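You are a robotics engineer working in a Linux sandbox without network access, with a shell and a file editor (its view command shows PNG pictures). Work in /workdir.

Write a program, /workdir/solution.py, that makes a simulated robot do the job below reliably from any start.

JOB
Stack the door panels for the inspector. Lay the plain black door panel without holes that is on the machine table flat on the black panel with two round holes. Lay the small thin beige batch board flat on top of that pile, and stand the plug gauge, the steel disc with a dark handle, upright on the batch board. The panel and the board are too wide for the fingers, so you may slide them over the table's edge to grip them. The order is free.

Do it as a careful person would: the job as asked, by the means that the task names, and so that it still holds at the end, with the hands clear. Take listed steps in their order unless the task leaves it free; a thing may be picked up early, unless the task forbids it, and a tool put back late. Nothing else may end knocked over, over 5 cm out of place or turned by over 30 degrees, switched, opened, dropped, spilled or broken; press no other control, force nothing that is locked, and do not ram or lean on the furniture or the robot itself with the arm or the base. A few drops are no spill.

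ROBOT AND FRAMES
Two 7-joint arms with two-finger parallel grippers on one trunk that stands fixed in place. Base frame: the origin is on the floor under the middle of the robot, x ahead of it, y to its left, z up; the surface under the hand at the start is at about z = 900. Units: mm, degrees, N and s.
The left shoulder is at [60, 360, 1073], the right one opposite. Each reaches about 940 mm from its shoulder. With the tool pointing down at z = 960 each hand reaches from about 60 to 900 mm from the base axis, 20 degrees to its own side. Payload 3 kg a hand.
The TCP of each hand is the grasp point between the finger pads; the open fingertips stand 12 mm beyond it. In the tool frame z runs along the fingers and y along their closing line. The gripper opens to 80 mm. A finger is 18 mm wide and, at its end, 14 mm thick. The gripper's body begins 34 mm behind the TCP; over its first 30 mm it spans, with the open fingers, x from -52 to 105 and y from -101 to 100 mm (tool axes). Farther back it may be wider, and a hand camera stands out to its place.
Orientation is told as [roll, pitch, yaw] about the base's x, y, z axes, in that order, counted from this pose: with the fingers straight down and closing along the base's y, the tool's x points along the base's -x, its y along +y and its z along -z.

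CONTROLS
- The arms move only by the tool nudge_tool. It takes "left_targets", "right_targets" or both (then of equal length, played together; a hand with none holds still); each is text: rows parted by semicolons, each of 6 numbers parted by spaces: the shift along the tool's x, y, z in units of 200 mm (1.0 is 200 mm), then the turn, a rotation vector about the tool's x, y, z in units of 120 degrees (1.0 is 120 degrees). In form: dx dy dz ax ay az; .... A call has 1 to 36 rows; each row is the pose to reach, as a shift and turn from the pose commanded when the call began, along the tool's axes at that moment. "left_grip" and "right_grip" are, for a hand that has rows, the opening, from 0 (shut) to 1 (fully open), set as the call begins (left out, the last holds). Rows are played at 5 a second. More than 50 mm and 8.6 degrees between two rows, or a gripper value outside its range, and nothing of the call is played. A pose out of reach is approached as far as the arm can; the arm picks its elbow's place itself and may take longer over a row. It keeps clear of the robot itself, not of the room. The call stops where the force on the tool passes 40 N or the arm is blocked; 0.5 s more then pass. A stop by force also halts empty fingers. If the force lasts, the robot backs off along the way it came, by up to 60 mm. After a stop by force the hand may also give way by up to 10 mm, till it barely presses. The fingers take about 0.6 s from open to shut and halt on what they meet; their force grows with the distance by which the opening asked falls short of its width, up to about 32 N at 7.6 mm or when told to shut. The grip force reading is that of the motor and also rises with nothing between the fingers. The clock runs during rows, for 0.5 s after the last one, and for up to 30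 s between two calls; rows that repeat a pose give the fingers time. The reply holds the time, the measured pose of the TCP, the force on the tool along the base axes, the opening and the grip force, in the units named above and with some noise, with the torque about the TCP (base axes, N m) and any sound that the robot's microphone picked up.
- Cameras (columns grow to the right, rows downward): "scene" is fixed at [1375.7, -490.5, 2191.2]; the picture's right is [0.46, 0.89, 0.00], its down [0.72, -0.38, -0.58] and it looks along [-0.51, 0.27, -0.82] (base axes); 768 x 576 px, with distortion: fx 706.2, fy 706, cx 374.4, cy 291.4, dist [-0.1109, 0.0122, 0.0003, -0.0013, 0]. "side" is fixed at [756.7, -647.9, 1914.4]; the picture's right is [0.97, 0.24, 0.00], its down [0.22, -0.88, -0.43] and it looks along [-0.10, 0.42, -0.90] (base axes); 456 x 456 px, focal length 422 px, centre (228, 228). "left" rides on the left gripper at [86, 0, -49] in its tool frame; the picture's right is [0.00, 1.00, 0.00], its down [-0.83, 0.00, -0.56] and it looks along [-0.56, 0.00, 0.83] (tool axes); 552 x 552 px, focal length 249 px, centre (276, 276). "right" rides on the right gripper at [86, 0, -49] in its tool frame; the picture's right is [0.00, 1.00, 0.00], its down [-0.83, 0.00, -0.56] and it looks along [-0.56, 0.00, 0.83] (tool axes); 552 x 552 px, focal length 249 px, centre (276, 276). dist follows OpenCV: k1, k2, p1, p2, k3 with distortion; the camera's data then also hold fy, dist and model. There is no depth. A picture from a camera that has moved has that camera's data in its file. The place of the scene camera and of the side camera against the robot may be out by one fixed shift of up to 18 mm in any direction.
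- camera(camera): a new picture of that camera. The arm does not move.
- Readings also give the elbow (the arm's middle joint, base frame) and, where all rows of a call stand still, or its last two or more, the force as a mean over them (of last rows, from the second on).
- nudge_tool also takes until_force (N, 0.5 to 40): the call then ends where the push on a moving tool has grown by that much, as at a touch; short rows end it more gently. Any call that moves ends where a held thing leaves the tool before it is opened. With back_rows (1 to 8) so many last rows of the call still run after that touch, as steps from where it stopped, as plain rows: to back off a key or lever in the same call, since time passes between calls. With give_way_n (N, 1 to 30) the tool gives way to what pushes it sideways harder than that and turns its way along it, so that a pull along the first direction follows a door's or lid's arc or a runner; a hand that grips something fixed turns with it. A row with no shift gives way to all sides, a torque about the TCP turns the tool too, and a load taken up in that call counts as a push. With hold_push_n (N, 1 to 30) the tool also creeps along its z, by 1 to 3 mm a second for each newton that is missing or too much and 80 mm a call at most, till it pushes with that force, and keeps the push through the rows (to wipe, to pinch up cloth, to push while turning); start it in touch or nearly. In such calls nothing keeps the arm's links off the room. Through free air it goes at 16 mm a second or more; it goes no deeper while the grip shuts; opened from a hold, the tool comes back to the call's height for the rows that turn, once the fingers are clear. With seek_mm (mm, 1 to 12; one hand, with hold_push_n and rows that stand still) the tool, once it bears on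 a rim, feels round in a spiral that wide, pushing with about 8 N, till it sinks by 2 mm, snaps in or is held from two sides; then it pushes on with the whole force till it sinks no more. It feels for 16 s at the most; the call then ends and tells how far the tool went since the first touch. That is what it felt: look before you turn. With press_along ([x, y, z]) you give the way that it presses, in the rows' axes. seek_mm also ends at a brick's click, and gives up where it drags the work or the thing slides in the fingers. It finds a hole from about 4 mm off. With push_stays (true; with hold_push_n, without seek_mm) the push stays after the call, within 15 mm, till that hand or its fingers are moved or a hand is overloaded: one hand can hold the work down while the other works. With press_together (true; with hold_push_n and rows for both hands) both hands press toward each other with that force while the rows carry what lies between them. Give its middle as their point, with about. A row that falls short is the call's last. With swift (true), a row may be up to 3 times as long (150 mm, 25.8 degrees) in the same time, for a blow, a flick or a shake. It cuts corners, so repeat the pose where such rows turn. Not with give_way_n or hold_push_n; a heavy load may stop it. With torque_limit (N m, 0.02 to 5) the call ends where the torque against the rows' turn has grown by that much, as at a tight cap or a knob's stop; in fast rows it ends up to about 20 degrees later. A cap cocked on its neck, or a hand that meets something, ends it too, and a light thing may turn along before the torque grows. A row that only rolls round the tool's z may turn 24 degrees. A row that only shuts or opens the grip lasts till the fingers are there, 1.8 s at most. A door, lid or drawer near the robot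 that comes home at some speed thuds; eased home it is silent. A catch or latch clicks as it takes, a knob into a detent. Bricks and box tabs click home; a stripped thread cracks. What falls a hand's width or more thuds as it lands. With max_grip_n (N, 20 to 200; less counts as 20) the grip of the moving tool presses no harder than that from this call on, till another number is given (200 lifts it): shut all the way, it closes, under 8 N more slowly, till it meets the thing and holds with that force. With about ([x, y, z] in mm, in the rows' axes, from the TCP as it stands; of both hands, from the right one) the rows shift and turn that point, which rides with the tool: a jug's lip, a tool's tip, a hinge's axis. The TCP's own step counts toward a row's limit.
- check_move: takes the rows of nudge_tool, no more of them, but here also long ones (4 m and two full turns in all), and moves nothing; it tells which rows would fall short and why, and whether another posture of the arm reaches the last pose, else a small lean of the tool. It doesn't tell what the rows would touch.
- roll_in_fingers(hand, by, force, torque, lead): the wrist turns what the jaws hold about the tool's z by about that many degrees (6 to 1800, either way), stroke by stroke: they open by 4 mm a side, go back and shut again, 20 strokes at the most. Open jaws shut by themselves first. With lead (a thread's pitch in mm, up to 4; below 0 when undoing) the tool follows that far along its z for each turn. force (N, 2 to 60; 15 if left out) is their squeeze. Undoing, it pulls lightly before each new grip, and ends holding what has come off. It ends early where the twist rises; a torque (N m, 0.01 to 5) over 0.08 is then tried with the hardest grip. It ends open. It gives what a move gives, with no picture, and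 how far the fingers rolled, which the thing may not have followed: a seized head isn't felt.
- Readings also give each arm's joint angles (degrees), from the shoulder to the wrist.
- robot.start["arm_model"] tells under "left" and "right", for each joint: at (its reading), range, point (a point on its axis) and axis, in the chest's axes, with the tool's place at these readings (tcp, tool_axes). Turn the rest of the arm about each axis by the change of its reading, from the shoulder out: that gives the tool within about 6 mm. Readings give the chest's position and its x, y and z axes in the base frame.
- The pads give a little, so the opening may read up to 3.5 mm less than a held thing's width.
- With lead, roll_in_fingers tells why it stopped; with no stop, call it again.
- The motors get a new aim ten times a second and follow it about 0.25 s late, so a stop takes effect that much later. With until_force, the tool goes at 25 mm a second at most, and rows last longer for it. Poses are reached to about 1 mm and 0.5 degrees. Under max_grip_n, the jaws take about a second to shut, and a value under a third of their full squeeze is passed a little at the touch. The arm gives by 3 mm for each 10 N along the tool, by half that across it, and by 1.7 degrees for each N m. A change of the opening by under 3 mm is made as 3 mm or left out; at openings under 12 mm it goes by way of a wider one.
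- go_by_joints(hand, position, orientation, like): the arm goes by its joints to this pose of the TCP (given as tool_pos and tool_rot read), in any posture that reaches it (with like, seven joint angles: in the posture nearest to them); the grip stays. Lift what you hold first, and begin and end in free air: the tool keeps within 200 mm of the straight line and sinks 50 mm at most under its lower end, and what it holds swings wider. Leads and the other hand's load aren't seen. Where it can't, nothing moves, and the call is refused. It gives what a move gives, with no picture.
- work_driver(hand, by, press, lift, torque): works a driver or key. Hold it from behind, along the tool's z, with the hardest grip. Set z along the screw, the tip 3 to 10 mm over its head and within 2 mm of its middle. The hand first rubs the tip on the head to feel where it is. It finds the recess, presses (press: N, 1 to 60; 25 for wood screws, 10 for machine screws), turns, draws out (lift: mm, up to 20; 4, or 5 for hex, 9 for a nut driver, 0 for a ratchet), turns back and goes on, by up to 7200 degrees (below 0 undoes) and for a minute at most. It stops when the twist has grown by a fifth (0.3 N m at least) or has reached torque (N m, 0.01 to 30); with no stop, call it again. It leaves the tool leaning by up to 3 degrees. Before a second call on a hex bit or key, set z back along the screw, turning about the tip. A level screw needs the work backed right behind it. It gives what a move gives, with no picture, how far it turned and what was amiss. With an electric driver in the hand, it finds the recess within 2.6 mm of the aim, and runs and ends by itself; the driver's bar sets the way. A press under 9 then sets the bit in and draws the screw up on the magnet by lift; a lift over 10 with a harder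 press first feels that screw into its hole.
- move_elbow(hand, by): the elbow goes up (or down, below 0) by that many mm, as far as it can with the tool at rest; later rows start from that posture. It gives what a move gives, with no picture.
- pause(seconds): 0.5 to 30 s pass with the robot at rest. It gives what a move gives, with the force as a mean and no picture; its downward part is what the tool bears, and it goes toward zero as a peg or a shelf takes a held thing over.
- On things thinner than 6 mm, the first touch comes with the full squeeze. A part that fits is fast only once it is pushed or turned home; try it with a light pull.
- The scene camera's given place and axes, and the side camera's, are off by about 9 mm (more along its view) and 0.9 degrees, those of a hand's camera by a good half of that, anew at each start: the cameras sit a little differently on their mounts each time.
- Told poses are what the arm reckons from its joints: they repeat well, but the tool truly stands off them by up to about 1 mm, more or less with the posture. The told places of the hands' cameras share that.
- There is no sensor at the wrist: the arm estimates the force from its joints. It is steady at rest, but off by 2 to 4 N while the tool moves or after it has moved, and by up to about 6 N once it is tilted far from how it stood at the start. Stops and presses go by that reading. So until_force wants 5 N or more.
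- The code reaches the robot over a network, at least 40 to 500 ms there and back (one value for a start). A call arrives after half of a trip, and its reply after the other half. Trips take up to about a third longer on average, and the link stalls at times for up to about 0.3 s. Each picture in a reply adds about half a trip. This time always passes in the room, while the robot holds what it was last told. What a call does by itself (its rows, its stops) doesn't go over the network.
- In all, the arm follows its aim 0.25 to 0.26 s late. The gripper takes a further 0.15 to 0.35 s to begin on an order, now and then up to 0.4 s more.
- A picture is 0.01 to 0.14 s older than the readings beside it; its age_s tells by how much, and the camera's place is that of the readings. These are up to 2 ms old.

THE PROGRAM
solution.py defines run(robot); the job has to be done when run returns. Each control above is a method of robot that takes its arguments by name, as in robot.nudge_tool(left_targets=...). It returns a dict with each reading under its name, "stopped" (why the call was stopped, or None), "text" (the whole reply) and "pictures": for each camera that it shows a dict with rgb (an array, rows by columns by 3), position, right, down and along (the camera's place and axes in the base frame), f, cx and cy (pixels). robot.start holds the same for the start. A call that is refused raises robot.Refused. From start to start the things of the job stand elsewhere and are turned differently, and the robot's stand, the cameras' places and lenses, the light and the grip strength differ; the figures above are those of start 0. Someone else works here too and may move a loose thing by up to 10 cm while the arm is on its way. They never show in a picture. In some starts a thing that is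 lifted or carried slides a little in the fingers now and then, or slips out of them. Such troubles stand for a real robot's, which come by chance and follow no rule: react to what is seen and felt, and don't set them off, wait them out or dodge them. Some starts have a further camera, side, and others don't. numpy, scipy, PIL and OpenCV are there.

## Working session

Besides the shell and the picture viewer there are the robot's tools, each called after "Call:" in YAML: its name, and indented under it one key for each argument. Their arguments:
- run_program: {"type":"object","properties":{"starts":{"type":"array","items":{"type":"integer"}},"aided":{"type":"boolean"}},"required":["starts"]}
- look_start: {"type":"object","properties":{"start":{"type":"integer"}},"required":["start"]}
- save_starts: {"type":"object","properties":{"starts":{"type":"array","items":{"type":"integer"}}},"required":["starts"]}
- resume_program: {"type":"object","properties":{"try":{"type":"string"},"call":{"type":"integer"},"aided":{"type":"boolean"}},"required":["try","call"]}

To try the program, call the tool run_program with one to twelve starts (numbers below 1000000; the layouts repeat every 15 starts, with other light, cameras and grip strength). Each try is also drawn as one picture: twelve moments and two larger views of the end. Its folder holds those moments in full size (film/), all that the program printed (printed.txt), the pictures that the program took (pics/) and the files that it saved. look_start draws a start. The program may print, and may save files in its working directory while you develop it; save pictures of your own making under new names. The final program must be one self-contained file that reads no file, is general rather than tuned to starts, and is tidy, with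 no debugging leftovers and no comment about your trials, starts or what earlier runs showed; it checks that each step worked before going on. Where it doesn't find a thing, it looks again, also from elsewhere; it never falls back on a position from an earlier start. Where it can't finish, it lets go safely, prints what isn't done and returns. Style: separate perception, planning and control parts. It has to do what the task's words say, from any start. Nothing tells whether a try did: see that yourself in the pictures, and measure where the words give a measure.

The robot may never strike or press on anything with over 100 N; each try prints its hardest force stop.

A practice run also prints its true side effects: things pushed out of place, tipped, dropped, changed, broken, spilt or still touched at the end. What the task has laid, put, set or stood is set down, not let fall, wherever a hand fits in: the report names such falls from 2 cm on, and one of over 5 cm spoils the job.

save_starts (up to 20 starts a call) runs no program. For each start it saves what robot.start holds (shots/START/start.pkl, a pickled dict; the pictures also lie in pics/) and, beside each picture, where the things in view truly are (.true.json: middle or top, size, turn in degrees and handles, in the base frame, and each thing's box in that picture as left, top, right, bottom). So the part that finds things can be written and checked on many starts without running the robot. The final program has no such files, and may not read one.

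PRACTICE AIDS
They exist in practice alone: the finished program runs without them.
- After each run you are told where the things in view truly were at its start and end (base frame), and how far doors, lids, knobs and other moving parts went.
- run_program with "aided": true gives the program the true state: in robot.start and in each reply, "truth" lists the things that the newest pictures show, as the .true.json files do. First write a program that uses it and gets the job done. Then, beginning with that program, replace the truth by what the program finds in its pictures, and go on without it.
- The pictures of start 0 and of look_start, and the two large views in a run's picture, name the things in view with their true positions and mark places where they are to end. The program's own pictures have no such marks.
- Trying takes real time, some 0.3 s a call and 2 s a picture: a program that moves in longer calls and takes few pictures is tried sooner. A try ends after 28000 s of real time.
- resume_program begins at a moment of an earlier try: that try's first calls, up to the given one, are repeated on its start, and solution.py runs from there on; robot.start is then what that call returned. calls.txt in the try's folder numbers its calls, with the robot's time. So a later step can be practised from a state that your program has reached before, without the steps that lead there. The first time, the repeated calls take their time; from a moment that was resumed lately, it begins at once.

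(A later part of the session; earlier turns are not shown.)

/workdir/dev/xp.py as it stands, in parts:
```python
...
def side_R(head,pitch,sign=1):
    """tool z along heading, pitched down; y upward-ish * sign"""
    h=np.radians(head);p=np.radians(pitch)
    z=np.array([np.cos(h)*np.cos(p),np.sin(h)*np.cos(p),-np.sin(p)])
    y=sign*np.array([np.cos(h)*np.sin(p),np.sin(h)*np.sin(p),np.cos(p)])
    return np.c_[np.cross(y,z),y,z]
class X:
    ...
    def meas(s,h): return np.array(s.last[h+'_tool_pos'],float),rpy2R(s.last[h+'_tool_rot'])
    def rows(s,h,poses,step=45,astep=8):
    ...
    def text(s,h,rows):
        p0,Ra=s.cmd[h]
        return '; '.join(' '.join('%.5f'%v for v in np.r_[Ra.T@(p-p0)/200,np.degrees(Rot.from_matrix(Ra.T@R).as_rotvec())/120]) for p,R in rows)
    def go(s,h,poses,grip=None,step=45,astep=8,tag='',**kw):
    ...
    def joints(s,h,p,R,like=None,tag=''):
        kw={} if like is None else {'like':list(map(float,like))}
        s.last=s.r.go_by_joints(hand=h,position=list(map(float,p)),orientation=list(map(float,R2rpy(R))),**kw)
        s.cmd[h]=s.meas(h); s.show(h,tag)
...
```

Call:
run_program:
  starts: [0]
  aided: true

```text
start 0: the program ran to its end; ended at 70 s after 46 calls; force stops 1, the hardest at 47 N; side effects: bored door was pushed out of place; picture: runs/003_start0/film.png
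truly, at the start (base frame, mm): door panel middle [654.0, 456.0, 909.0], turned -112.0 degrees; bored door panel middle [662.0, -10.0, 909.0], turned 102.0 degrees; batch board middle [756.0, -522.0, 903.0], turned -113.0 degrees; plug gauge middle [852.0, -103.0, 938.0], turned -107.0 degrees; second cup bit middle [696.0, 359.0, 1102.0], turned to 0.0 degrees (shut 0.0, open 360.0); second boring head middle [694.0, 359.0, 1290.0], slid to -0.0 (shut 0.0, open 192.0); second depth wheel middle [650.0, 359.0, 1398.0], turned to 180.0 degrees (shut 0.0, open 180.0)
truly, at the end (base frame, mm): door panel middle [654.0, 456.0, 909.0], turned -112.0 degrees; bored door panel middle [606.0, -73.0, 909.0], turned 110.0 degrees; batch board middle [756.0, -522.0, 903.0], turned -113.0 degrees; plug gauge middle [852.0, -103.0, 938.0], turned -107.0 degrees; second boring head middle [694.0, 359.0, 1290.0], slid to -0.0 (shut 0.0, open 192.0); second cup bit middle [696.0, 359.0, 1102.0], turned to 0.0 degrees (shut 0.0, open 360.0); second depth wheel middle [650.0, 359.0, 1398.0], turned to 180.0 degrees (shut 0.0, open 180.0); first boring head middle [694.0, 603.0, 1290.0], slid to -0.0 (shut 0.0, open 192.0); first cup bit middle [695.0, 603.0, 1102.0], turned to 0.0 degrees (shut 0.0, open 360.0); first depth wheel middle [650.0, 603.0, 1398.0], turned to 180.0 degrees (shut 0.0, open 180.0)
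truly, parts that move: second cup bit turns from 0 (shut) to 360 (open) degrees: 0 at the start, 0 to 0 on the way, 0 at the end; second boring head slides from 0 (shut) to 192 (open) mm: -0 at the start, -0 to -0 on the way, -0 at the end; second depth wheel turns from 0 (shut) to 180 (open) degrees: 180 at the start, 180 to 180 on the way, 180 at the end; machine cupboard door turns from 0 (shut) to 110 (open) degrees: 0 at the start, 0 to 0 on the way, 0 at the end; first boring head slides from 0 (shut) to 192 (open) mm: -0 at the start, -0 to -0 on the way, -0 at the end; first depth wheel turns from 0 (shut) to 180 (open) degrees: 180 at the start, 180 to 180 on the way, 180 at the end; first cup bit turns from 0 (shut) to 360 (open) degrees: 0 at the start, 0 to 0 on the way, 0 at the end
1.7, -56.8, 1018.5] r [-89.9, -0.3, 113.9] F [4.0, 0.1, -12.5] T [-0.34, 0.74, 0.15] w 18.3 32.2 
   truth bored door panel [599.0, -23.0, 1015.0] 114.0 2 [1000.0, 1030.0]
shake p [520.2, -86.1, 1018.0] r [-90.5, 0.1, 113.5] F [3.5, 0.9, -13.7] T [-0.17, 0.68, -0.09] w 18.7 31.7 
   truth bored door panel [597.0, -53.0, 1014.0] 114.0 3 [1000.0, 1029.0]
down p [521.1, -84.9, 907.4] r [-92.6, 0.6, 113.3] F [-4.9, 2.2, 23.0] T [-0.37, -0.13, -0.14] w 17.9 32.1 
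   truth bored door panel [599.0, -52.0, 909.0] 114.0 0 [900.0, 918.0]
in 20 p [513.4, -118.4, 897.3] r [-90.5, 0.1, 113.3] F [2.1, 2.0, -3.7] T [0.0, -0.09, -0.24] w 79.6 0.1 
shut p [513.6, -117.8, 906.9] r [-91.9, 0.3, 113.2] F [-2.1, -0.5, 26.7] T [-0.16, -0.8, -0.31] w 18.3 32.0 
lift20 p [513.4, -118.7, 915.4] r [-89.2, 0.0, 113.5] F [3.1, 2.1, -11.3] T [-0.12, 0.55, -0.18] w 17.9 31.8 
   truth bored door panel [597.0, -53.0, 912.0] 114.0 2 [900.0, 925.0]
lift120 p [512.3, -117.4, 993.3] r [-90.6, 0.0, 113.1] F [2.7, 1.8, -12.9] T [-0.35, 0.73, -0.16] w 22.6 31.7 
   truth bored door panel [596.0, -55.0, 969.0] 112.0 14 [933.0, 1005.0]
shake p [510.9, -126.4, 992.9] r [-91.0, 0.0, 112.6] F [2.1, 1.0, -11.9] T [-0.54, 0.97, -0.1] w 22.6 31.8 
   truth bored door panel [596.0, -64.0, 970.0] 112.0 13 [934.0, 1005.0]
down p [512.1, -125.8, 906.3] r [-95.0, 1.3, 112.1] F [-2.2, 1.6, 3.5] T [-0.4, 0.37, -0.2] w 18.3 31.7 stopped in row 15 (right hand): the force on the tool passed its limit at 47 N (the readings are from after the stop); the commanded pose is now the measured one
   truth bored door panel [606.0, -43.0, 909.0] 111.0 0 [900.0, 918.0]
in 33 p [531.8, -71.0, 904.5] r [-89.1, -0.5, 110.9] F [2.1, 2.0, -2.0] T [-0.1, 0.03, -0.2] w 80.0 0.1 
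shut p [532.5, -70.5, 908.9] r [-89.8, -0.1, 110.9] F [0.8, 0.3, 10.7] T [-0.03, -0.4, 0.09] w 17.9 31.8 
lift20 p [532.7, -71.7, 925.3] r [-88.6, -0.5, 111.0] F [1.5, 2.3, -13.1] T [-0.27, 0.62, -0.25] w 17.9 31.7 
   truth bored door panel [606.0, -44.0, 923.0] 111.0 2 [908.0, 937.0]
lift120 p [534.5, -71.1, 1025.1] r [-89.1, -0.6, 111.0] F [2.4, 1.7, -13.0] T [-0.27, 0.57, -0.2] w 17.9 31.9 
   truth bored door panel [608.0, -43.0, 1023.0] 111.0 2 [1009.0, 1037.0]
shake p [533.0, -98.8, 1024.0] r [-89.2, -0.6, 110.4] F [1.3, 4.1, -13.3] T [-0.2, 0.51, -0.35] w 17.9 32.5 
   truth bored door panel [607.0, -73.0, 1022.0] 110.0 2 [1008.0, 1036.0]
down p [532.4, -99.5, 909.0] r [-90.4, -0.1, 110.2] F [-0.9, 1.2, 10.7] T [-0.48, 0.33, -0.04] w 17.9 32.3
```

```bash
cd /workdir; head -12 runs/003_start0/printed.txt | cut -c1-200; cat runs/003_start0/calls.txt | sed -n 8,18p | tr '\n' ';'; cat > solution.py <<'E'
import sys; sys.path.insert(0,'/workdir/dev')
from xp import *
def run(robot):
    x=X(robot); h='right'
    p,R=x.cmd[h]
    print(robot.start['text'])
    print(robot.check_move(right_targets=x.text(h,x.rows(h,[(p+[0,-100,0],R),(p,R)],step=20))))
    x.go(h,[(p+[0,-100,0],R),(p,R)],step=20)
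    print(x.last['text']); print({k:v for k,v in x.last.items() if k not in('text','truth') and not k.startswith('left')}.keys())
E
```

```text
   truth bored door panel [662.0, -10.0, 909.0] 102.0 0 [900.0, 918.0]
drag p [535.6, -48.8, 929.7] r [-0.8, -0.6, -0.2] F [7.3, 2.8, 19.8] T [-0.57, 0.21, -0.07] w 80.0 0.0 
   truth bored door panel [599.0, -22.0, 909.0] 114.0 0 [900.0, 918.0]
in 28 p [521.1, -56.5, 899.2] r [-90.1, 0.0, 114.0] F [2.3, 0.5, -2.7] T [0.0, -0.05, 0.08] w 80.0 0.1 
shut p [521.8, -55.1, 908.3] r [-90.9, 0.2, 113.9] F [-2.2, -0.3, 20.2] T [-0.22, -0.17, -0.29] w 17.9 32.0 
lift20 p [520.7, -57.0, 915.9] r [-88.5, 0.0, 113.9] F [2.8, 4.4, -12.6] T [-0.25, 0.57, -0.53] w 17.9 32.2 
   truth bored door panel [598.0, -23.0, 913.0] 114.0 2 [900.0, 926.0]
lift120 p [521.7, -56.8, 1018.5] r [-89.9, -0.3, 113.9] F [4.0, 0.1, -12.5] T [-0.34, 0.74, 0.15] w 18.3 32.2 
   truth bored door panel [599.0, -23.0, 1015.0] 114.0 2 [1000.0, 1030.0]
shake p [520.2, -86.1, 1018.0] r [-90.5, 0.1, 113.5] F [3.5, 0.9, -13.7] T [-0.17, 0.68, -0.09] w 18.7 31.7 
   truth bored door panel [597.0, -53.0, 1014.0] 114.0 3 [1000.0, 1029.0]
down p [521.1, -84.9, 907.4] r [-92.6, 0.6, 113.3] F [-4.9, 2.2, 23.0] T [-0.37, -0.13, -0.14] w 17.9 32.1 
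8 14.8 s nudge_tool;9 17.1 s nudge_tool;10 19.4 s nudge_tool;11 20.8 s nudge_tool;12 20.9 s camera;13 24.9 s nudge_tool;14 25.1 s camera;15 25.2 s camera;16 26.4 s nudge_tool;17 26.5 s camera;18 30.2 s nudge_tool;
```

Call:
resume_program:
  try: "runs/003_start0"
  call: 15

```text
start 0: the program ran to its end; ended at 27 s after 2 calls; force stops 0; side effects: bored door was pushed out of place; bored door is still touched; picture: runs/004_start0/film.png
truly, at the start (base frame, mm): door panel middle [654.0, 456.0, 909.0], turned -112.0 degrees; bored door panel middle [662.0, -10.0, 909.0], turned 102.0 degrees; batch board middle [756.0, -522.0, 903.0], turned -113.0 degrees; plug gauge middle [852.0, -103.0, 938.0], turned -107.0 degrees; second cup bit middle [696.0, 359.0, 1102.0], turned to 0.0 degrees (shut 0.0, open 360.0); second boring head middle [694.0, 359.0, 1290.0], slid to -0.0 (shut 0.0, open 192.0); second depth wheel middle [650.0, 359.0, 1398.0], turned to 180.0 degrees (shut 0.0, open 180.0)
truly, at the end (base frame, mm): door panel middle [654.0, 456.0, 909.0], turned -112.0 degrees; bored door panel middle [597.0, -56.0, 1014.0], turned 114.0 degrees; batch board middle [756.0, -522.0, 903.0], turned -113.0 degrees; plug gauge middle [852.0, -103.0, 938.0], turned -107.0 degrees; second boring head middle [694.0, 359.0, 1290.0], slid to -0.0 (shut 0.0, open 192.0); second cup bit middle [696.0, 359.0, 1102.0], turned to 0.0 degrees (shut 0.0, open 360.0); second depth wheel middle [650.0, 359.0, 1398.0], turned to 180.0 degrees (shut 0.0, open 180.0); first boring head middle [694.0, 603.0, 1290.0], slid to -0.0 (shut 0.0, open 192.0); first depth wheel middle [650.0, 603.0, 1398.0], turned to 180.0 degrees (shut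 0.0, open 180.0)
truly, parts that move: second cup bit turns from 0 (shut) to 360 (open) degrees: 0 at the start, 0 to 0 on the way, 0 at the end; second boring head slides from 0 (shut) to 192 (open) mm: -0 at the start, -0 to -0 on the way, -0 at the end; second depth wheel turns from 0 (shut) to 180 (open) degrees: 180 at the start, 180 to 180 on the way, 180 at the end; machine cupboard door turns from 0 (shut) to 110 (open) degrees: 0 at the start, 0 to 0 on the way, 0 at the end; first boring head slides from 0 (shut) to 192 (open) mm: -0 at the start, -0 to -0 on the way, -0 at the end; first depth wheel turns from 0 (shut) to 180 (open) degrees: 180 at the start, 180 to 180 on the way, 180 at the end
taken
{'stopped': None, 'text': 'right hand would fall short: row 3, 4, 5, 6, 7, 8, 9 (row 3: joint 5, 7 at its end (1 is at the shoulder); short by 18.0 mm and 1.0 degrees; another posture of the arm reaches the last pose)', 'right hand would fall short': 'row 3, 4, 5, 6, 7, 8, 9 (row 3: joint 5, 7 at its end (1 is at the shoulder); short by 18.0 mm and 1.0 degrees; another posture of the arm reaches the last pose)', 'pictures': {}}
 t 26.6 p [520.4, -89.2, 1017.9] r [-90.3, 0.2, 113.4] F [2.7, 2.0, -13.8] T [-0.23, 0.75, -0.13] w 18.7 31.9 q [131.2, 37.6, -91.7, 151.1, -163.9, 51.5, 118.2] stop None pics []
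time_s: 26.6
left_tool_pos: [449.7, 349.9, 1200.0]
left_tool_rot: [0.0, 0.0, 0.0]
left_force: [1.3, 0.7, -0.4]
left_torque: [-0.02, 0.26, 0.01]
left_width: 80.0
left_gripper_force: 0.1
left_joint angles: [12.0, -31.1, -8.2, 129.8, -4.3, 81.0, 5.6]
left_elbow: [-29.1, 390.9, 1386.1]
right_tool_pos: [520.4, -89.2, 1017.9]
right_tool_rot: [-90.3, 0.2, 113.4]
right_force: [2.7, 2.0, -13.8]
right_torque: [-0.23, 0.75, -0.13]
right_width: 18.7
right_gripper_force: 31.9
right_joint angles: [131.2, 37.6, -91.7, 151.1, -163.9, 51.5, 118.2]
right_elbow: [-3.9, -162.0, 1325.1]
right hand out of reach, approached as far as the arm can: row 3 (row 3: joint 5, 7 at its end (1 is at the shoulder); short by 18.0 mm and 1.0 degrees)
right joints allow a turn about the tool's z of: [10.0, -350.0]
chest position: [0.2, 0.2, 1073.0]
chest axes: [[1.0, 0.0, -0.0003], [0.0, 1.0, 0.0001], [0.0003, -0.0001, 1.0]]
dict_keys(['stopped', 'time_s', 'right_tool_pos', 'right_tool_rot', 'right_force', 'right_torque', 'right_width', 'right_gripper_force', 'right_joint angles', 'right_elbow', 'right hand out of reach, approached as far as the arm can', "right joints allow a turn about the tool's z of", 'chest position', 'chest axes', 'pictures'])
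```

```bash
cd /workdir
cat > solution.py <<'E'
import sys; sys.path.insert(0,'/workdir/dev')
from xp import *
import pickle
def run(robot):
    x=X(robot); x.show=lambda h,tag:None
    rng=np.random.default_rng(1); log=[]
    x.go('left',[([300,450,1250],None)])
    h='right'
    def step(p,R,n):
        q0=x.last[h+'_joint angles']; c0=x.cmd[h]
        rows=x.rows(h,[(p,R)])[:n]
        x.last=robot.nudge_tool(right_targets=x.text(h,rows))
        short=[v for k,v in x.last.items() if 'out of reach' in k]
        x.cmd[h]=x.meas(h) if short or x.last['stopped'] else rows[-1]
        log.append(dict(q0=q0,c0=c0,rows=rows,q1=x.last[h+'_joint angles'],short=short,stop=x.last['stopped'],m=x.meas(h),elbow=x.last[h+'_elbow'],t=x.last['time_s']))
        return short or x.last['stopped']
    for k in range(70):
        p=np.array([rng.uniform(300,650),rng.uniform(-800,0),rng.uniform(1120,1300)])
        R=side_R(rng.uniform(-70,70),rng.uniform(0,90),1 if (k//10)%2 else -1)
        if k%10==0:
            try: x.joints(h,[500,-400,1200],side_R(0,45,1 if (k//10)%2 else -1))
            except robot.Refused as e: print(e)
        for i in range(12):
            if np.linalg.norm(x.cmd[h][0]-p)<1 and np.abs(x.cmd[h][1]-R).max()<1e-3: break
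            if step(p,R,[2,4,12][k%3]): break
    pickle.dump(log,open('/workdir/out/null.pkl','wb'))
    print(len(log),sum(bool(l['short']) for l in log))
E
```

```text
(no output)
```

Call:
run_program:
  starts: [0]

```text
start 0: the program ran to its end; ended at 330 s after 212 calls; force stops 0; side effects: none; picture: runs/005_start0/film.png
truly, at the start (base frame, mm): door panel middle [654.0, 456.0, 909.0], turned -112.0 degrees; bored door panel middle [662.0, -10.0, 909.0], turned 102.0 degrees; batch board middle [756.0, -522.0, 903.0], turned -113.0 degrees; plug gauge middle [852.0, -103.0, 938.0], turned -107.0 degrees; second cup bit middle [696.0, 359.0, 1102.0], turned to 0.0 degrees (shut 0.0, open 360.0); second boring head middle [694.0, 359.0, 1290.0], slid to -0.0 (shut 0.0, open 192.0); second depth wheel middle [650.0, 359.0, 1398.0], turned to 180.0 degrees (shut 0.0, open 180.0)
truly, at the end (base frame, mm): door panel middle [654.0, 456.0, 909.0], turned -112.0 degrees; bored door panel middle [662.0, -10.0, 909.0], turned 102.0 degrees; batch board middle [756.0, -522.0, 903.0], turned -113.0 degrees; plug gauge middle [852.0, -103.0, 938.0], turned -107.0 degrees; second depth wheel middle [650.0, 359.0, 1398.0], turned to 180.0 degrees (shut 0.0, open 180.0); second boring head middle [694.0, 359.0, 1290.0], slid to -0.0 (shut 0.0, open 192.0); second cup bit middle [696.0, 359.0, 1102.0], turned to 0.0 degrees (shut 0.0, open 360.0)
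truly, parts that move: second cup bit turns from 0 (shut) to 360 (open) degrees: 0 at the start, 0 to 0 on the way, 0 at the end; second boring head slides from 0 (shut) to 192 (open) mm: -0 at the start, -0 to -0 on the way, -0 at the end; second depth wheel turns from 0 (shut) to 180 (open) degrees: 180 at the start, 180 to 180 on the way, 180 at the end; hinge arm turns from 0 (shut) to 100 (open) degrees: -0 at the start, -0 to -0 on the way, -0 at the end; hinge arm turns from 0 (shut) to 100 (open) degrees: -0 at the start, -0 to -0 on the way, -0 at the end; hinge arm turns from 0 (shut) to 100 (open) degrees: -0 at the start, -0 to -0 on the way, -0 at the end; hinge arm turns from 0 (shut) to 100 (open) degrees: -0 at the start, -0 to -0 on the way, -0 at the end; hinge arm turns from 0 (shut) to 100 (open) degrees: -0 at the start, -0 to -0 on the way, -0 at the end
204 8
```

```bash
cd /workdir; cat > dev/kin0.py <<'E'
import numpy as np
from scipy.spatial.transform import Rotation as Rot
def rot(a,t):
    K=np.array([[0,-a[2],a[1]],[a[2],0,-a[0]],[-a[1],a[0],0]]); return np.eye(3)+np.sin(t)*K+(1-np.cos(t))*K@K
class Arm:
    def __init__(s,m,chest):
        s.at=np.array(m['at']); s.pt=np.array(m['point'])+chest; s.ax=np.array(m['axis']); s.ax/=np.linalg.norm(s.ax,axis=1)[:,None]
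        s.tcp=np.array(m['tcp'])+chest; s.R=np.array(m['tool_axes']).T; s.rng=np.array(m['range'])
    def fk(s,q):
        R=np.eye(3);t=np.zeros(3);P=[];A=[]
        for i in range(7):
            p=R@s.pt[i]+t;a=R@s.ax[i];P.append(p);A.append(a)
            Q=rot(a,np.radians(q[i]-s.at[i])); R=Q@R; t=Q@(t-p)+p
        return R@s.tcp+t,R@s.R,np.array(P),np.array(A)
    def jac(s,q):
        p,R,P,A=s.fk(q)
        return p,R,np.r_[np.cross(A,p-P).T/1000,A.T]
E
cat > dev/null1.py <<'E'
import pickle,sys; sys.path.insert(0,'dev')
from kin0 import *
d=pickle.load(open('shots/0/start.pkl','rb')); arm=Arm(d['arm_model']['right'],np.array([0,0,1073.]))
log=pickle.load(open('out/null.pkl','rb'))
np.set_printoptions(precision=1,suppress=True,linewidth=200)
def track(q,rows,sub=4):
    q=np.array(q,float)
    for p,R in rows:
        p0,R0_,_=arm.jac(q)
        for k in range(1,sub+1):
            pk=p0+(p-p0)*k/sub; Rk=R0_@Rot.from_rotvec(Rot.from_matrix(R0_.T@R).as_rotvec()*k/sub).as_matrix()
            for it in range(2):
                pc,Rc,J=arm.jac(q)
                e=np.r_[(pk-pc)/1000,Rot.from_matrix(Rk@Rc.T).as_rotvec()]
                q+=np.degrees(np.linalg.pinv(J)@e)
    return q
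print('fk err',max(np.linalg.norm(arm.fk(l['q1'])[0]-l['m'][0]) for l in log))
for i,l in enumerate(log[:200]):
    q=track(l['q0'],l['rows']); q1=np.array(l['q1'])
    n=np.linalg.svd(arm.jac(q1)[2])[2][-1]; n*=np.sign(n[0])
    if i<40 or abs((q1-q)@n)>5 or l['short']: print(i,len(l['rows']),np.array(l['q0']),q1,'null dev %.1f'%((q1-q)@n),'n',n,'|d| %.1f'%np.linalg.norm(q1-q), l['short'] or '')
E
python3 dev/null1.py | cut -c1-290
```

```text
fk err 1.3382717501349497
0 2 [ 37.7 -54.1 -39.9 151.5 -55.2  36.4 -57.3] [ 45.2 -54.5 -41.9 155.3 -56.2  27.7 -59.8] null dev 0.4 n [ 0.4 -0.3 -0.3 -0.1 -0.6  0.4  0.4] |d| 1.1 
1 2 [ 45.2 -54.5 -41.9 155.3 -56.2  27.7 -59.8] [ 54.7 -50.6 -46.1 156.6 -56.3  16.9 -64.1] null dev -1.3 n [ 0.4 -0.3 -0.3 -0.1 -0.6  0.3  0.4] |d| 1.4 
2 2 [ 54.7 -50.6 -46.1 156.6 -56.3  16.9 -64.1] [ 66.8 -43.6 -52.  155.3 -56.5   5.  -68.7] null dev -0.9 n [ 0.3 -0.2 -0.3 -0.1 -0.7  0.2  0.5] |d| 1.7 
3 2 [ 66.8 -43.6 -52.  155.3 -56.5   5.  -68.7] [ 87.  -38.6 -64.8 151.  -55.1  -4.1 -77.2] null dev -0.5 n [ 0.1 -0.1 -0.2 -0.1 -0.7  0.1  0.6] |d| 0.9 
4 1 [ 87.  -38.6 -64.8 151.  -55.1  -4.1 -77.2] [100.  -39.4 -73.3 147.5 -54.9  -5.6 -82.6] null dev -0.2 n [ 0.1 -0.1 -0.2 -0.1 -0.7  0.1  0.6] |d| 0.5 
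5 4 [100.  -39.4 -73.3 147.5 -54.9  -5.6 -82.6] [  97.5  -67.1  -62.7  152.9 -133.    39.2   -7.8] null dev 38.5 n [ 0.3 -0.6 -0.2  0.1  0.   0.5 -0.5] |d| 203.5 
6 4 [  97.5  -67.1  -62.7  152.9 -133.    39.2   -7.8] [  93.3  -65.9  -48.7  164.  -136.4   74.    13.1] null dev 0.6 n [ 0.5 -0.5 -0.4  0.1 -0.2  0.4 -0.4] |d| 0.9 
7 6 [  93.3  -65.9  -48.7  164.  -136.4   74.    13.1] [ 70.7 -79.4 -72.  144.1 -62.5  29.  -97.6] null dev -3.1 n [ 0.2 -0.5  0.  -0.1 -0.6  0.5  0.3] |d| 3.2 
8 2 [ 70.7 -79.4 -72.  144.1 -62.5  29.  -97.6] [ 57.8 -71.8 -70.4 148.  -70.8  21.3 -82.9] null dev -1.0 n [ 0.2 -0.5 -0.  -0.1 -0.6  0.5  0.3] |d| 1.1 
9 2 [ 57.8 -71.8 -70.4 148.  -70.8  21.3 -82.9] [ 46.2 -65.1 -68.3 149.2 -82.3  16.4 -65.2] null dev 1.5 n [ 0.3 -0.6 -0.1 -0.  -0.4  0.6  0.2] |d| 1.6 
10 2 [ 46.2 -65.1 -68.3 149.2 -82.3  16.4 -65.2] [ 36.7 -60.5 -65.2 148.2 -96.   16.7 -44.6] null dev -0.4 n [ 0.3 -0.6 -0.1  0.  -0.2  0.6 -0.1] |d| 1.2 
11 2 [ 36.7 -60.5 -65.2 148.2 -96.   16.7 -44.6] [  31.   -60.2  -62.5  147.1 -106.6   24.   -29.1] null dev -0.1 n [ 0.4 -0.6 -0.1  0.1 -0.1  0.6 -0.3] |d| 1.0 
12 2 [  31.   -60.2  -62.5  147.1 -106.6   24.   -29.1] [  27.6  -59.2  -60.8  145.6 -112.    32.8  -18.2] null dev -0.0 n [ 0.4 -0.6 -0.1  0.1 -0.1  0.6 -0.3] |d| 0.2 
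13 1 [  27.6  -59.2  -60.8  145.6 -112.    32.8  -18.2] [  26.2  -57.6  -60.2  144.5 -114.2   37.2  -12.6] null dev -0.7 n [ 0.4 -0.6 -0.1  0.1 -0.1  0.6 -0.3] |d| 1.1 
14 4 [  26.2  -57.6  -60.2  144.5 -114.2   37.2  -12.6] [ 31.4 -57.7 -61.7 140.9 -82.3  33.6 -62.7] null dev -0.5 n [ 0.4 -0.6 -0.1 -0.  -0.4  0.6  0.1] |d| 0.6 
15 4 [ 31.4 -57.7 -61.7 140.9 -82.3  33.6 -62.7] [  44.6  -61.5  -60.9  132.   -60.7   53.1 -100.1] null dev -0.1 n [ 0.4 -0.5 -0.  -0.1 -0.5  0.5  0.3] |d| 0.4 
16 4 [  44.6  -61.5  -60.9  132.   -60.7   53.1 -100.1] [  59.3  -56.7  -62.8  117.2  -48.2   74.4 -126.5] null dev -1.1 n [ 0.4 -0.6  0.1 -0.1 -0.5  0.4  0.3] |d| 1.2 
17 4 [  59.3  -56.7  -62.8  117.2  -48.2   74.4 -126.5] [  78.6  -48.6  -71.3   98.7  -42.9   96.3 -149.2] null dev 0.3 n [ 0.3 -0.6  0.2 -0.1 -0.5  0.4  0.3] |d| 0.4 
18 12 [  78.6  -48.6  -71.3   98.7  -42.9   96.3 -149.2] [ 63.1 -28.  -57.  117.  -25.4  77.7 -51. ] null dev 0.3 n [ 0.6 -0.4 -0.4 -0.  -0.4  0.2  0.3] |d| 0.5 
19 3 [ 63.1 -28.  -57.  117.  -25.4  77.7 -51. ] [ 58.9 -23.  -50.9 118.7 -20.9  75.5 -26.6] null dev -1.5 n [ 0.7 -0.3 -0.5 -0.  -0.4  0.1  0.3] |d| 1.8 
20 2 [ 58.9 -23.  -50.9 118.7 -20.9  75.5 -26.6] [ 56.3 -33.6 -51.6 123.  -29.5  72.7 -40.8] null dev 0.7 n [ 0.6 -0.4 -0.3 -0.  -0.5  0.2  0.3] |d| 0.8 
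21 2 [ 56.3 -33.6 -51.6 123.  -29.5  72.7 -40.8] [ 54.1 -43.7 -53.5 125.6 -36.3  71.  -56.7] null dev 0.6 n [ 0.5 -0.5 -0.2 -0.1 -0.5  0.3  0.4] |d| 0.8 
22 2 [ 54.1 -43.7 -53.5 125.6 -36.3  71.  -56.7] [ 52.5 -52.3 -56.4 125.4 -39.9  70.2 -74.9] null dev -1.2 n [ 0.4 -0.5 -0.1 -0.1 -0.5  0.4  0.4] |d| 1.3 
23 2 [ 52.5 -52.3 -56.4 125.4 -39.9  70.2 -74.9] [ 53.  -61.1 -59.4 122.2 -42.2  72.3 -93.4] null dev 0.4 n [ 0.4 -0.5  0.  -0.1 -0.5  0.4  0.4] |d| 0.9 
24 2 [ 53.  -61.1 -59.4 122.2 -42.2  72.3 -93.4] [  55.3  -68.4  -61.5  115.1  -42.3   77.9 -112.8] null dev 0.5 n [ 0.3 -0.6  0.1 -0.1 -0.5  0.4  0.3] |d| 0.7 
25 2 [  55.3  -68.4  -61.5  115.1  -42.3   77.9 -112.8] [  58.8  -73.2  -62.9  105.2  -41.1   84.7 -132.6] null dev -0.7 n [ 0.3 -0.5  0.3 -0.1 -0.5  0.4  0.3] |d| 1.0 
26 4 [  58.8  -73.2  -62.9  105.2  -41.1   84.7 -132.6] [  58.   -81.8  -69.1  115.3  -52.9   50.9 -119.2] null dev 0.7 n [ 0.2 -0.5  0.2 -0.1 -0.6  0.4  0.3] |d| 0.9 
27 4 [  58.   -81.8  -69.1  115.3  -52.9   50.9 -119.2] [ 64.2 -76.3 -84.8 113.9 -77.2  10.1 -89.9] null dev 1.7 n [ 0.1 -0.5  0.2 -0.1 -0.6  0.4  0.3] |d| 1.9 
28 1 [ 64.2 -76.3 -84.8 113.9 -77.2  10.1 -89.9] [ 69.1 -67.7 -93.1 105.6 -99.   -3.3 -60.4] null dev -2.1 n [ 0.1  0.6 -0.4 -0.1  0.  -0.5  0.5] |d| 2.3 
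29 12 [ 69.1 -67.7 -93.1 105.6 -99.   -3.3 -60.4] [ 70.2 -33.7 -40.4 125.9 -48.1  69.1 -15.6] null dev 0.1 n [ 0.7 -0.3 -0.4 -0.  -0.4  0.3  0.2] |d| 0.7 
30 3 [ 70.2 -33.7 -40.4 125.9 -48.1  69.1 -15.6] [ 80.2 -15.4 -42.3 109.4 -24.5  78.5 -13.4] null dev -1.3 n [ 0.7 -0.2 -0.6 -0.  -0.2  0.1  0.2] |d| 1.3 
31 2 [ 80.2 -15.4 -42.3 109.4 -24.5  78.5 -13.4] [ 76.  -26.2 -40.3 115.5 -31.7  82.6 -10.1] null dev 1.3 n [ 0.7 -0.3 -0.5 -0.  -0.3  0.2  0.3] |d| 1.3 
32 2 [ 76.  -26.2 -40.3 115.5 -31.7  82.6 -10.1] [ 69.9 -35.6 -38.7 120.1 -36.4  86.3  -9.7] null dev 0.0 n [ 0.7 -0.3 -0.4 -0.  -0.4  0.3  0.3] |d| 0.3 
33 2 [ 69.9 -35.6 -38.7 120.1 -36.4  86.3  -9.7] [ 63.8 -42.5 -38.1 122.3 -40.4  90.2 -11.1] null dev -0.0 n [ 0.7 -0.3 -0.3 -0.1 -0.4  0.3  0.3] |d| 0.1 
34 1 [ 63.8 -42.5 -38.1 122.3 -40.4  90.2 -11.1] [ 60.1 -45.  -37.9 122.8 -41.9  91.2 -12.6] null dev -1.2 n [ 0.7 -0.3 -0.3 -0.1 -0.4  0.3  0.3] |d| 1.3 
35 4 [-17.3 -42.9  12.6 154.6  28.7  24.6  64.2] [ 40.8 -36.1 -19.5 156.9  54.4  -6.2  28.3] null dev -1.2 n [ 0.1 -0.1 -0.2  0.1 -0.7 -0.1  0.6] |d| 1.3 
36 3 [ 40.8 -36.1 -19.5 156.9  54.4  -6.2  28.3] [ 93.7 -51.6 -61.5 156.1  31.1 -27.3  19.9] null dev 0.1 n [ 0.2 -0.2  0.  -0.1  0.6 -0.1 -0.7] |d| 1.4 
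37 6 [ 93.7 -51.6 -61.5 156.1  31.1 -27.3  19.9] [ 28.4 -61.6   7.8 154.   29.3  44.2  58.7] null dev 2.0 n [ 0.5  0.  -0.3  0.1 -0.6 -0.2  0.4] |d| 2.1 
38 2 [ 28.4 -61.6   7.8 154.   29.3  44.2  58.7] [ 22.6 -67.3  -1.2 154.7  23.   55.1  54.7] null dev -0.5 n [ 0.6 -0.  -0.3  0.  -0.6 -0.2  0.5] |d| 0.9 
39 2 [ 22.6 -67.3  -1.2 154.7  23.   55.1  54.7] [ 17.2 -68.2 -10.4 152.3  15.2  64.4  50.5] null dev 0.6 n [ 0.6 -0.1 -0.3  0.  -0.5 -0.1  0.5] |d| 0.8 
55 12 [ -9.6 -14.7 -14.3 110.7  -8.3  69.2 108. ] [ -8.8 -98.7  63.2 165.4  40.6  50.4 118.7] null dev -71.8 n [ 0.3  0.5 -0.1  0.1 -0.6 -0.4  0.4] |d| 75.3 ['row 12 (row 12: joint 2, 7 at its end (1 is at the shoulder); short by 23.0 mm and 2.0 degrees)']
58 2 [-29.4 -90.8  58.1 170.7  40.   36.6 110.5] [-45.3 -82.5  58.7 168.3  45.7  27.1 103.3] null dev -6.2 n [ 0.2  0.3 -0.2  0.1 -0.7 -0.3  0.5] |d| 6.2 
59 2 [-45.3 -82.5  58.7 168.3  45.7  27.1 103.3] [-63.  -72.8  61.9 162.2  50.8  18.6  97.7] null dev -6.1 n [ 0.2  0.3 -0.2  0.1 -0.7 -0.3  0.5] |d| 6.1 
62 1 [-99.7 -61.1  73.7 143.3  50.3  10.8 100.1] [-109.8  -63.5   77.4  136.7   53.3   13.   100.4] null dev -5.6 n [ 0.1  0.4 -0.   0.1 -0.7 -0.3  0.5] |d| 5.6 
121 2 [-10.7 -33.5  11.2 147.9 151.4  20.2 -54.6] [-26.9 -38.   24.7 146.3 163.1  10.2 -54.9] null dev -10.1 n [ 0.4  0.1 -0.4 -0.1  0.4 -0.1 -0.7] |d| 10.2 
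122 2 [-26.9 -38.   24.7 146.3 163.1  10.2 -54.9] [-45.5 -44.6  40.8 144.1 161.8   0.9 -40.2] null dev -23.0 n [ 0.1  0.1 -0.3 -0.1  0.6 -0.1 -0.8] |d| 23.1 
124 2 [-58.5 -48.2  48.9 139.9 164.6  -9.8 -35.7] [-68.8 -47.7  56.3 135.3 157.5 -21.  -23.2] null dev 14.0 n [ 0.1  0.1  0.1  0.1 -0.7 -0.   0.7] |d| 14.1 
138 12 [ -18.5    4.2  -34.3  107.8   44.2   66.2 -184.8] [   2.5  -58.    40.9  171.4   92.8   -1.6 -146. ] null dev -17.0 n [ 0.5  0.4 -0.4 -0.1 -0.  -0.6 -0.2] |d| 21.3 
139 5 [   2.5  -58.    40.9  171.4   92.8   -1.6 -146. ] [ -18.1  -49.2   86.   138.8  125.3  -29.9 -147.3] null dev -23.1 n [ 0.1  0.4  0.1  0.1 -0.6 -0.3  0.6] |d| 23.4 
148 4 [ -66.2  -28.8   63.1  141.7  105.2  -19.1 -170.2] [   1.9  -21.8    1.8  139.9  114.2  -32.4 -208.7] null dev 24.2 n [ 0.7 -0.  -0.6  0.1 -0.3 -0.2  0.3] |d| 48.0 ['row 3 (row 3: joint 6, 7 at its end (1 is at the shoulder); short by 6.0 mm and 3.0 degrees)']
149 12 [   1.9  -21.8    1.8  139.9  114.2  -32.4 -208.7] [  50.7  -40.8  -34.   143.4   98.5  -33.  -208.4] null dev -35.1 n [ 0.6 -0.3 -0.4  0.  -0.4 -0.4  0.2] |d| 121.8 ['row 4 (row 4: joint 6, 7 at its end (1 is at the shoulder); short by 12.0 mm and 4.0 degrees)']
150 2 [  50.7  -40.8  -34.   143.4   98.5  -33.  -208.4] [  48.7  -48.5  -33.7  149.3   96.1  -32.5 -208.6] null dev 0.5 n [ 0.6 -0.3 -0.4  0.  -0.4 -0.5  0.2] |d| 20.3 ['row 1 (row 1: joint 6, 7 at its end (1 is at the shoulder); short by 10.0 mm and 1.0 degrees)']
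151 4 [  48.7  -48.5  -33.7  149.3   96.1  -32.5 -208.6] [  48.6  -48.4  -33.8  149.4   96.   -32.3 -208.4] null dev -20.7 n [ 0.6 -0.3 -0.4  0.  -0.4 -0.5  0.2] |d| 83.1 ['row 1 (row 1: joint 6, 7 at its end (1 is at the shoulder); short by 27.0 mm and 7.0 degrees)']
160 4 [-65.1 -70.5  50.7 152.1  42.5  55.2 101.4] [-67.5 -86.3  54.  135.2  49.3  88.9 118.8] null dev -19.9 n [ 0.4  0.6  0.1  0.1 -0.4 -0.5  0.3] |d| 20.0 
161 4 [-67.5 -86.3  54.  135.2  49.3  88.9 118.8] [-78.4 -98.8  49.2 126.2  59.2 108.4 118.7] null dev -24.8 n [ 0.5  0.5  0.3  0.1 -0.3 -0.5  0.3] |d| 37.3 ['row 2 (row 2: joint 2, 7 at its end (1 is at the shoulder); short by 30.0 mm and 2.0 degrees)']
162 12 [-78.4 -98.8  49.2 126.2  59.2 108.4 118.7] [-56.2 -24.6 -14.5 123.5  50.5  91.6  -9.3] null dev 34.8 n [ 0.7 -0.1 -0.6  0.  -0.2 -0.2  0.1] |d| 34.8 
167 4 [-51.2 -43.4  -2.9 149.3  47.7  91.7 -21.4] [-57.  -97.3  18.2 173.9  75.2  83.4  13.3] null dev -8.9 n [ 0.7  0.2 -0.1  0.  -0.3 -0.6  0.1] |d| 8.9 
168 4 [-57.  -97.3  18.2 173.9  75.2  83.4  13.3] [-59.  -98.6  19.  173.7  76.3  85.3  13.7] null dev -4.8 n [ 0.7  0.2 -0.1  0.  -0.3 -0.6  0.1] |d| 77.9 ['row 1 (row 1: joint 2, 4 at its end (1 is at the shoulder); short by 29.0 mm and 7.0 degrees)']
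182 5 [-70.2 -27.9  50.7 134.8  96.9   2.9   3.3] [-106.2  -84.3   71.5  125.4   59.2   27.7  105.4] null dev 18.4 n [ 0.2  0.5  0.1  0.1 -0.6 -0.4  0.4] |d| 157.9 
186 4 [  30.3  -44.9    1.1  168.2   26.8  -12.6 -109.5] [ 56.1 -27.6 -23.9 161.9   1.2 -32.8 -99.1] null dev -2.9 n [ 0.5 -0.1 -0.3 -0.   0.5 -0.  -0.6] |d| 57.0 ['row 3 (row 3: joint 6 at its end (1 is at the shoulder); short by 42.0 mm and 7.0 degrees)']
190 2 [-70.2 -85.2  69.6 138.6  30.   32.6 -49.5] [-81.9 -88.9  73.8 124.2  15.   37.6 -27.7] null dev 15.9 n [ 0.1  0.4  0.1  0.  -0.7 -0.1  0.5] |d| 15.9 
191 4 [-81.9 -88.9  73.8 124.2  15.   37.6 -27.7] [-75.  -74.6  63.  144.1  10.4  26.6 -38.4] null dev 6.7 n [ 0.2  0.3 -0.1  0.  -0.7 -0.1  0.5] |d| 6.7 
194 10 [-76.7 -48.9  28.1 146.7   4.1  23.2 -69.9] [ 23.7 -45.8  36.  165.3 -52.3  89.9  32.1] null dev 107.5 n [ 0.6  0.3 -0.5 -0.1 -0.3  0.4  0.3] |d| 124.5 
```

```bash
cd /workdir
cat > dev/frames.py <<'E'
"""True machine frames and things of the saved starts (development only)."""
import json,glob,pickle,numpy as np
YAW={1:-45,3:-45,4:-45,7:-45,8:-45,2:45}
def things(s):
    T={}
    for f in glob.glob(f'/workdir/shots/{s}/pics/*.true.json'):
        for t in json.load(open(f))['things']: T[t['name']]=t
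    return T
def frame(s):
    s%=15
    T=things(s); a=np.radians(YAW.get(s,0)); R=np.array([[np.cos(a),-np.sin(a),0],[np.sin(a),np.cos(a),0],[0,0,1]])
    for n,(u,v) in {'second cup bit':(146,0),'second boring head':(144,0),'bore button':(554,-414)}.items():
        if n in T:
            m=R.T@np.array(T[n]['centre']); e=round((m[0]-u)/50)*50; v0=round((m[1]-v-9)/50)*50+9
            return R,R@np.array([e,v0,0.]),YAW.get(s,0),e,v0
def start(s): return pickle.load(open(f'/workdir/shots/{s}/start.pkl','rb'))
def project(c,P):
    d=np.asarray(P,float)-c['position']; z=d@np.array(c['along']); x=d@np.array(c['right'])/z; y=d@np.array(c['down'])/z
    r2=x*x+y*y
    if 'dist' in c:
        k1,k2,p1,p2,k3=c['dist']; g=1+k1*r2+k2*r2**2+k3*r2**3
        x,y=x*g+2*p1*x*y+p2*(r2+2*x*x),y*g+p1*(r2+2*y*y)+2*p2*x*y
    return np.stack([c['f']*x+c['cx'],c.get('fy',c['f'])*y+c['cy']],-1),np.where(r2<3,z,-1)
if __name__=='__main__':
    for s in range(15):
        R,o,y,e,v0=frame(s); T=things(s)
        f=lambda n:'%4.0f %5.0f %3.0f'%(*(R.T@(np.array(T[n]['centre'])-o))[:2],(T[n]['yaw']-y)%180)
        sh=lambda k:'%4.0f %5.0f'%tuple((R.T@(np.array([60,360*k,0])-o))[:2])
        print('%2d yaw %3d e %d v0 %d | L %s R %s | panel %s | bored %s | board %s | gauge %s'%(s,y,e,v0,sh(1),sh(-1),f('door panel'),f('bored door panel'),f('batch board'),f('plug gauge')[:10]))
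E
python3 dev/frames.py
cat > solution.py <<'E'
import sys; sys.path.insert(0,'/workdir/dev')
from xp import *
def run(robot):
    x=X(robot); x.show=lambda h,tag:print(tag,x.last[h+'_tool_pos'],x.last[h+'_joint angles'],[v for k,v in x.last.items() if 'out of' in k],x.last['stopped'])
    def look(h,cam,head,pitch):
        # camera at cam, looking along heading, pitched down
        hd=np.radians(head);p=np.radians(pitch+34)
        z=np.array([np.cos(hd)*np.cos(p),np.sin(hd)*np.cos(p),-np.sin(p)]); y=np.array([-np.sin(hd),np.cos(hd),0])
        R=np.c_[np.cross(y,z),y,z]
        x.go(h,[(np.array(cam)-R@[86,0,-49],R)]); robot.camera(camera=h)
    x.go('right',[([450,-500,1200],None)])
    look('left',[330,100,1200],0,10)
    look('left',[300,359,1200],0,10)
    look('left',[300,359,1200],0,-25)
    look('left',[300,600,1250],0,10)
    look('left',[300,600,1250],90,30)
    look('left',[250,500,1150],90,10)
    look('left',[300,300,1250],30,10)
    look('left',[500,20,1200],80,10)
    look('left',[690,0,1200],90,0)
    look('left',[500,20,1200],0,30)
    look('left',[330,300,1200],0,30)
    look('right',[700,-300,1200],0,10)
    look('right',[700,-600,1150],0,10)
    look('right',[700,-300,1150],60,0)
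    look('right',[500,-300,1200],0,40)
    look('right',[450,-700,1200],-30,40)
E
```

```text
 0 yaw   0 e 550 v0 359 | L -490     1 R -490  -719 | panel  104    97  68 | bored  112  -369 102 | board  206  -881  67 | gauge  302  -462
 1 yaw -45 e 500 v0 309 | L -712   -12 R -203  -521 | panel  130    71 161 | bored  188  -501  59 | board   54  -857  40 | gauge  210  -231
 2 yaw  45 e 500 v0 359 | L -203  -147 R -712  -656 | panel  153   -82  12 | bored  164  -490  88 | board  211  -903  44 | gauge  533  -421
 3 yaw -45 e 450 v0 409 | L -662  -112 R -153  -621 | panel  162    27 119 | bored  141  -458  84 | board   61  -792 163 | gauge  360  -591
 4 yaw -45 e 550 v0 359 | L -762   -62 R -253  -571 | panel  130   -12 150 | bored  140  -526  75 | board  136  -810   4 | gauge  517  -440
 5 yaw   0 e 500 v0 409 | L -440   -49 R -440  -769 | panel   97   -40  79 | bored  166  -565 108 | board  111  -944   7 | gauge  404  -214
 6 yaw   0 e 400 v0 459 | L -340   -99 R -340  -819 | panel  136    55  26 | bored  201  -634   0 | board   71  -955  25 | gauge  371  -453
 7 yaw -45 e 550 v0 409 | L -762  -112 R -253  -621 | panel  117    94  59 | bored  196  -497  84 | board   82  -775  20 | gauge  215  -234
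 8 yaw -45 e 550 v0 359 | L -762   -62 R -253  -571 | panel  137    73 143 | bored  116  -549  92 | board   64  -901  57 | gauge  303  -220
 9 yaw   0 e 450 v0 309 | L -390    51 R -390  -669 | panel  119   -73  65 | bored  129  -499  84 | board   72  -863  40 | gauge  370  -584
10 yaw   0 e 450 v0 609 | L -390  -249 R -390  -969 | panel  159    -5  92 | bored  155  -665 130 | board   57  -999  25 | gauge  420  -421
11 yaw   0 e 350 v0 409 | L -290   -49 R -290  -769 | panel  210    72  82 | bored  295  -585 101 | board  188  -880  23 | gauge  292  -218
12 yaw   0 e 350 v0 509 | L -290  -149 R -290  -869 | panel  128   -63 122 | bored   93  -485  95 | board   51  -769 172 | gauge  514  -535
13 yaw   0 e 500 v0 359 | L -440     1 R -440  -719 | panel  123   -18 129 | bored  147  -454  83 | board  110  -774  55 | gauge  405  -565
14 yaw   0 e 350 v0 309 | L -290    51 R -290  -669 | panel  126    10 156 | bored  370  -586 179 | board   63  -720  67 | gauge  252  -301
```

Call:
run_program:
  starts: [0]
  aided: true

```text
start 0: the program ran to its end; ended at 41 s after 33 calls; force stops 0; side effects: none; picture: runs/006_start0/film.png
truly, at the start (base frame, mm): door panel middle [654.0, 456.0, 909.0], turned -112.0 degrees; bored door panel middle [662.0, -10.0, 909.0], turned 102.0 degrees; batch board middle [756.0, -522.0, 903.0], turned -113.0 degrees; plug gauge middle [852.0, -103.0, 938.0], turned -107.0 degrees; second cup bit middle [696.0, 359.0, 1102.0], turned to 0.0 degrees (shut 0.0, open 360.0); second boring head middle [694.0, 359.0, 1290.0], slid to -0.0 (shut 0.0, open 192.0); second depth wheel middle [650.0, 359.0, 1398.0], turned to 180.0 degrees (shut 0.0, open 180.0)
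truly, at the end (base frame, mm): door panel middle [654.0, 456.0, 909.0], turned -112.0 degrees; bored door panel middle [662.0, -10.0, 909.0], turned 102.0 degrees; batch board middle [756.0, -522.0, 903.0], turned -113.0 degrees; plug gauge middle [852.0, -103.0, 938.0], turned -107.0 degrees; second cup bit middle [696.0, 359.0, 1102.0], turned to 0.0 degrees (shut 0.0, open 360.0); second boring head middle [694.0, 359.0, 1290.0], slid to -0.0 (shut 0.0, open 192.0); second depth wheel middle [650.0, 359.0, 1398.0], turned to 180.0 degrees (shut 0.0, open 180.0); hinge arm middle [847.0, -779.0, 940.0], turned to -0.0 degrees (shut 0.0, open 100.0); hinge arm middle [847.0, -861.0, 940.0], turned to -0.0 degrees (shut 0.0, open 100.0); first cup bit middle [695.0, 603.0, 1102.0], turned to 0.0 degrees (shut 0.0, open 360.0); first boring head middle [694.0, 603.0, 1290.0], slid to -0.0 (shut 0.0, open 192.0); cup hinge middle [865.0, -778.0, 910.0], turned -88.0 degrees; cup hinge middle [865.0, -862.0, 910.0], turned -93.0 degrees
truly, parts that move: second cup bit turns from 0 (shut) to 360 (open) degrees: 0 at the start, 0 to 0 on the way, 0 at the end; second boring head slides from 0 (shut) to 192 (open) mm: -0 at the start, -0 to -0 on the way, -0 at the end; second depth wheel turns from 0 (shut) to 180 (open) degrees: 180 at the start, 180 to 180 on the way, 180 at the end; first boring head slides from 0 (shut) to 192 (open) mm: -0 at the start, -0 to -0 on the way, -0 at the end; first cup bit turns from 0 (shut) to 360 (open) degrees: 0 at the start, 0 to 0 on the way, 0 at the end; first depth wheel turns from 0 (shut) to 180 (open) degrees: 180 at the start, 180 to 180 on the way, 180 at the end; counter reset button slides from 0 (shut) to 5 (open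) mm: -0 at the start, -0 to -0 on the way, -0 at the end; first head switch turns from 0 (shut) to 90 (open) degrees: 90 at the start, 90 to 90 on the way, 90 at the end
 [449.8, -500.3, 1199.8] [-8.4, -26.8, -9.3, 126.5, -4.0, 80.1, -16.1] [] None
 [425.8, 99.6, 1226.9] [19.5, -40.9, 19.1, 146.0, -23.6, 37.9, 52.5] [] None
 [394.6, 358.5, 1227.2] [17.6, -70.7, -14.2, 163.4, -27.8, 42.6, 20.2] [] None
 [361.7, 358.9, 1277.5] [18.7, -88.3, -26.9, 173.7, -78.4, 20.3, 52.4] [] None
 [394.9, 599.9, 1277.6] [30.4, -78.9, -44.9, 140.7, -48.0, 60.8, 2.3] [] None
 [299.5, 698.8, 1244.3] [-0.9, -47.0, -31.1, 132.6, -46.2, 79.9, 69.0] [] None
 [250.4, 594.8, 1177.2] [-8.6, -71.1, -13.3, 163.4, -58.4, 78.9, 83.4] [] None
 [381.9, 347.3, 1278.5] [24.3, -63.6, -3.2, 150.4, -41.3, 66.6, 59.6] [] None
 [516.1, 114.8, 1228.8] [-67.6, -53.4, 77.4, 96.6, 5.7, 93.7, 85.2] [] None
 [653.0, 95.3, 1241.4] [-122.6, -63.2, 98.6, 28.0, 10.6, 122.0, 87.7] ['row 4 (row 4: the arm is stretched; short by 37.0 mm and 3.0 degrees)'] None
 [558.4, 28.0, 1194.0] [-41.0, -21.5, 69.6, 115.3, 12.7, 48.5, 23.8] [] None
 [398.9, 313.4, 1184.8] [-16.1, -60.0, 18.3, 155.4, 23.6, 58.8, -12.9] [] None
 [795.1, -299.9, 1228.1] [2.4, 10.8, 2.5, 99.6, -9.1, 24.4, 11.4] [] None
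 [794.7, -599.5, 1177.4] [-25.5, 19.7, 7.8, 92.9, 26.5, 26.2, -38.8] [] None
 [743.7, -222.8, 1194.2] [-24.0, 11.0, 30.4, 101.7, 56.8, 47.1, -88.4] [] None
 [595.8, -300.9, 1177.1] [-33.0, -16.7, 36.2, 122.2, 10.5, 55.6, -1.4] [] None
 [533.4, -748.8, 1176.1] [-51.2, -0.1, 11.1, 107.6, 3.5, 57.2, -11.7] [] None
```

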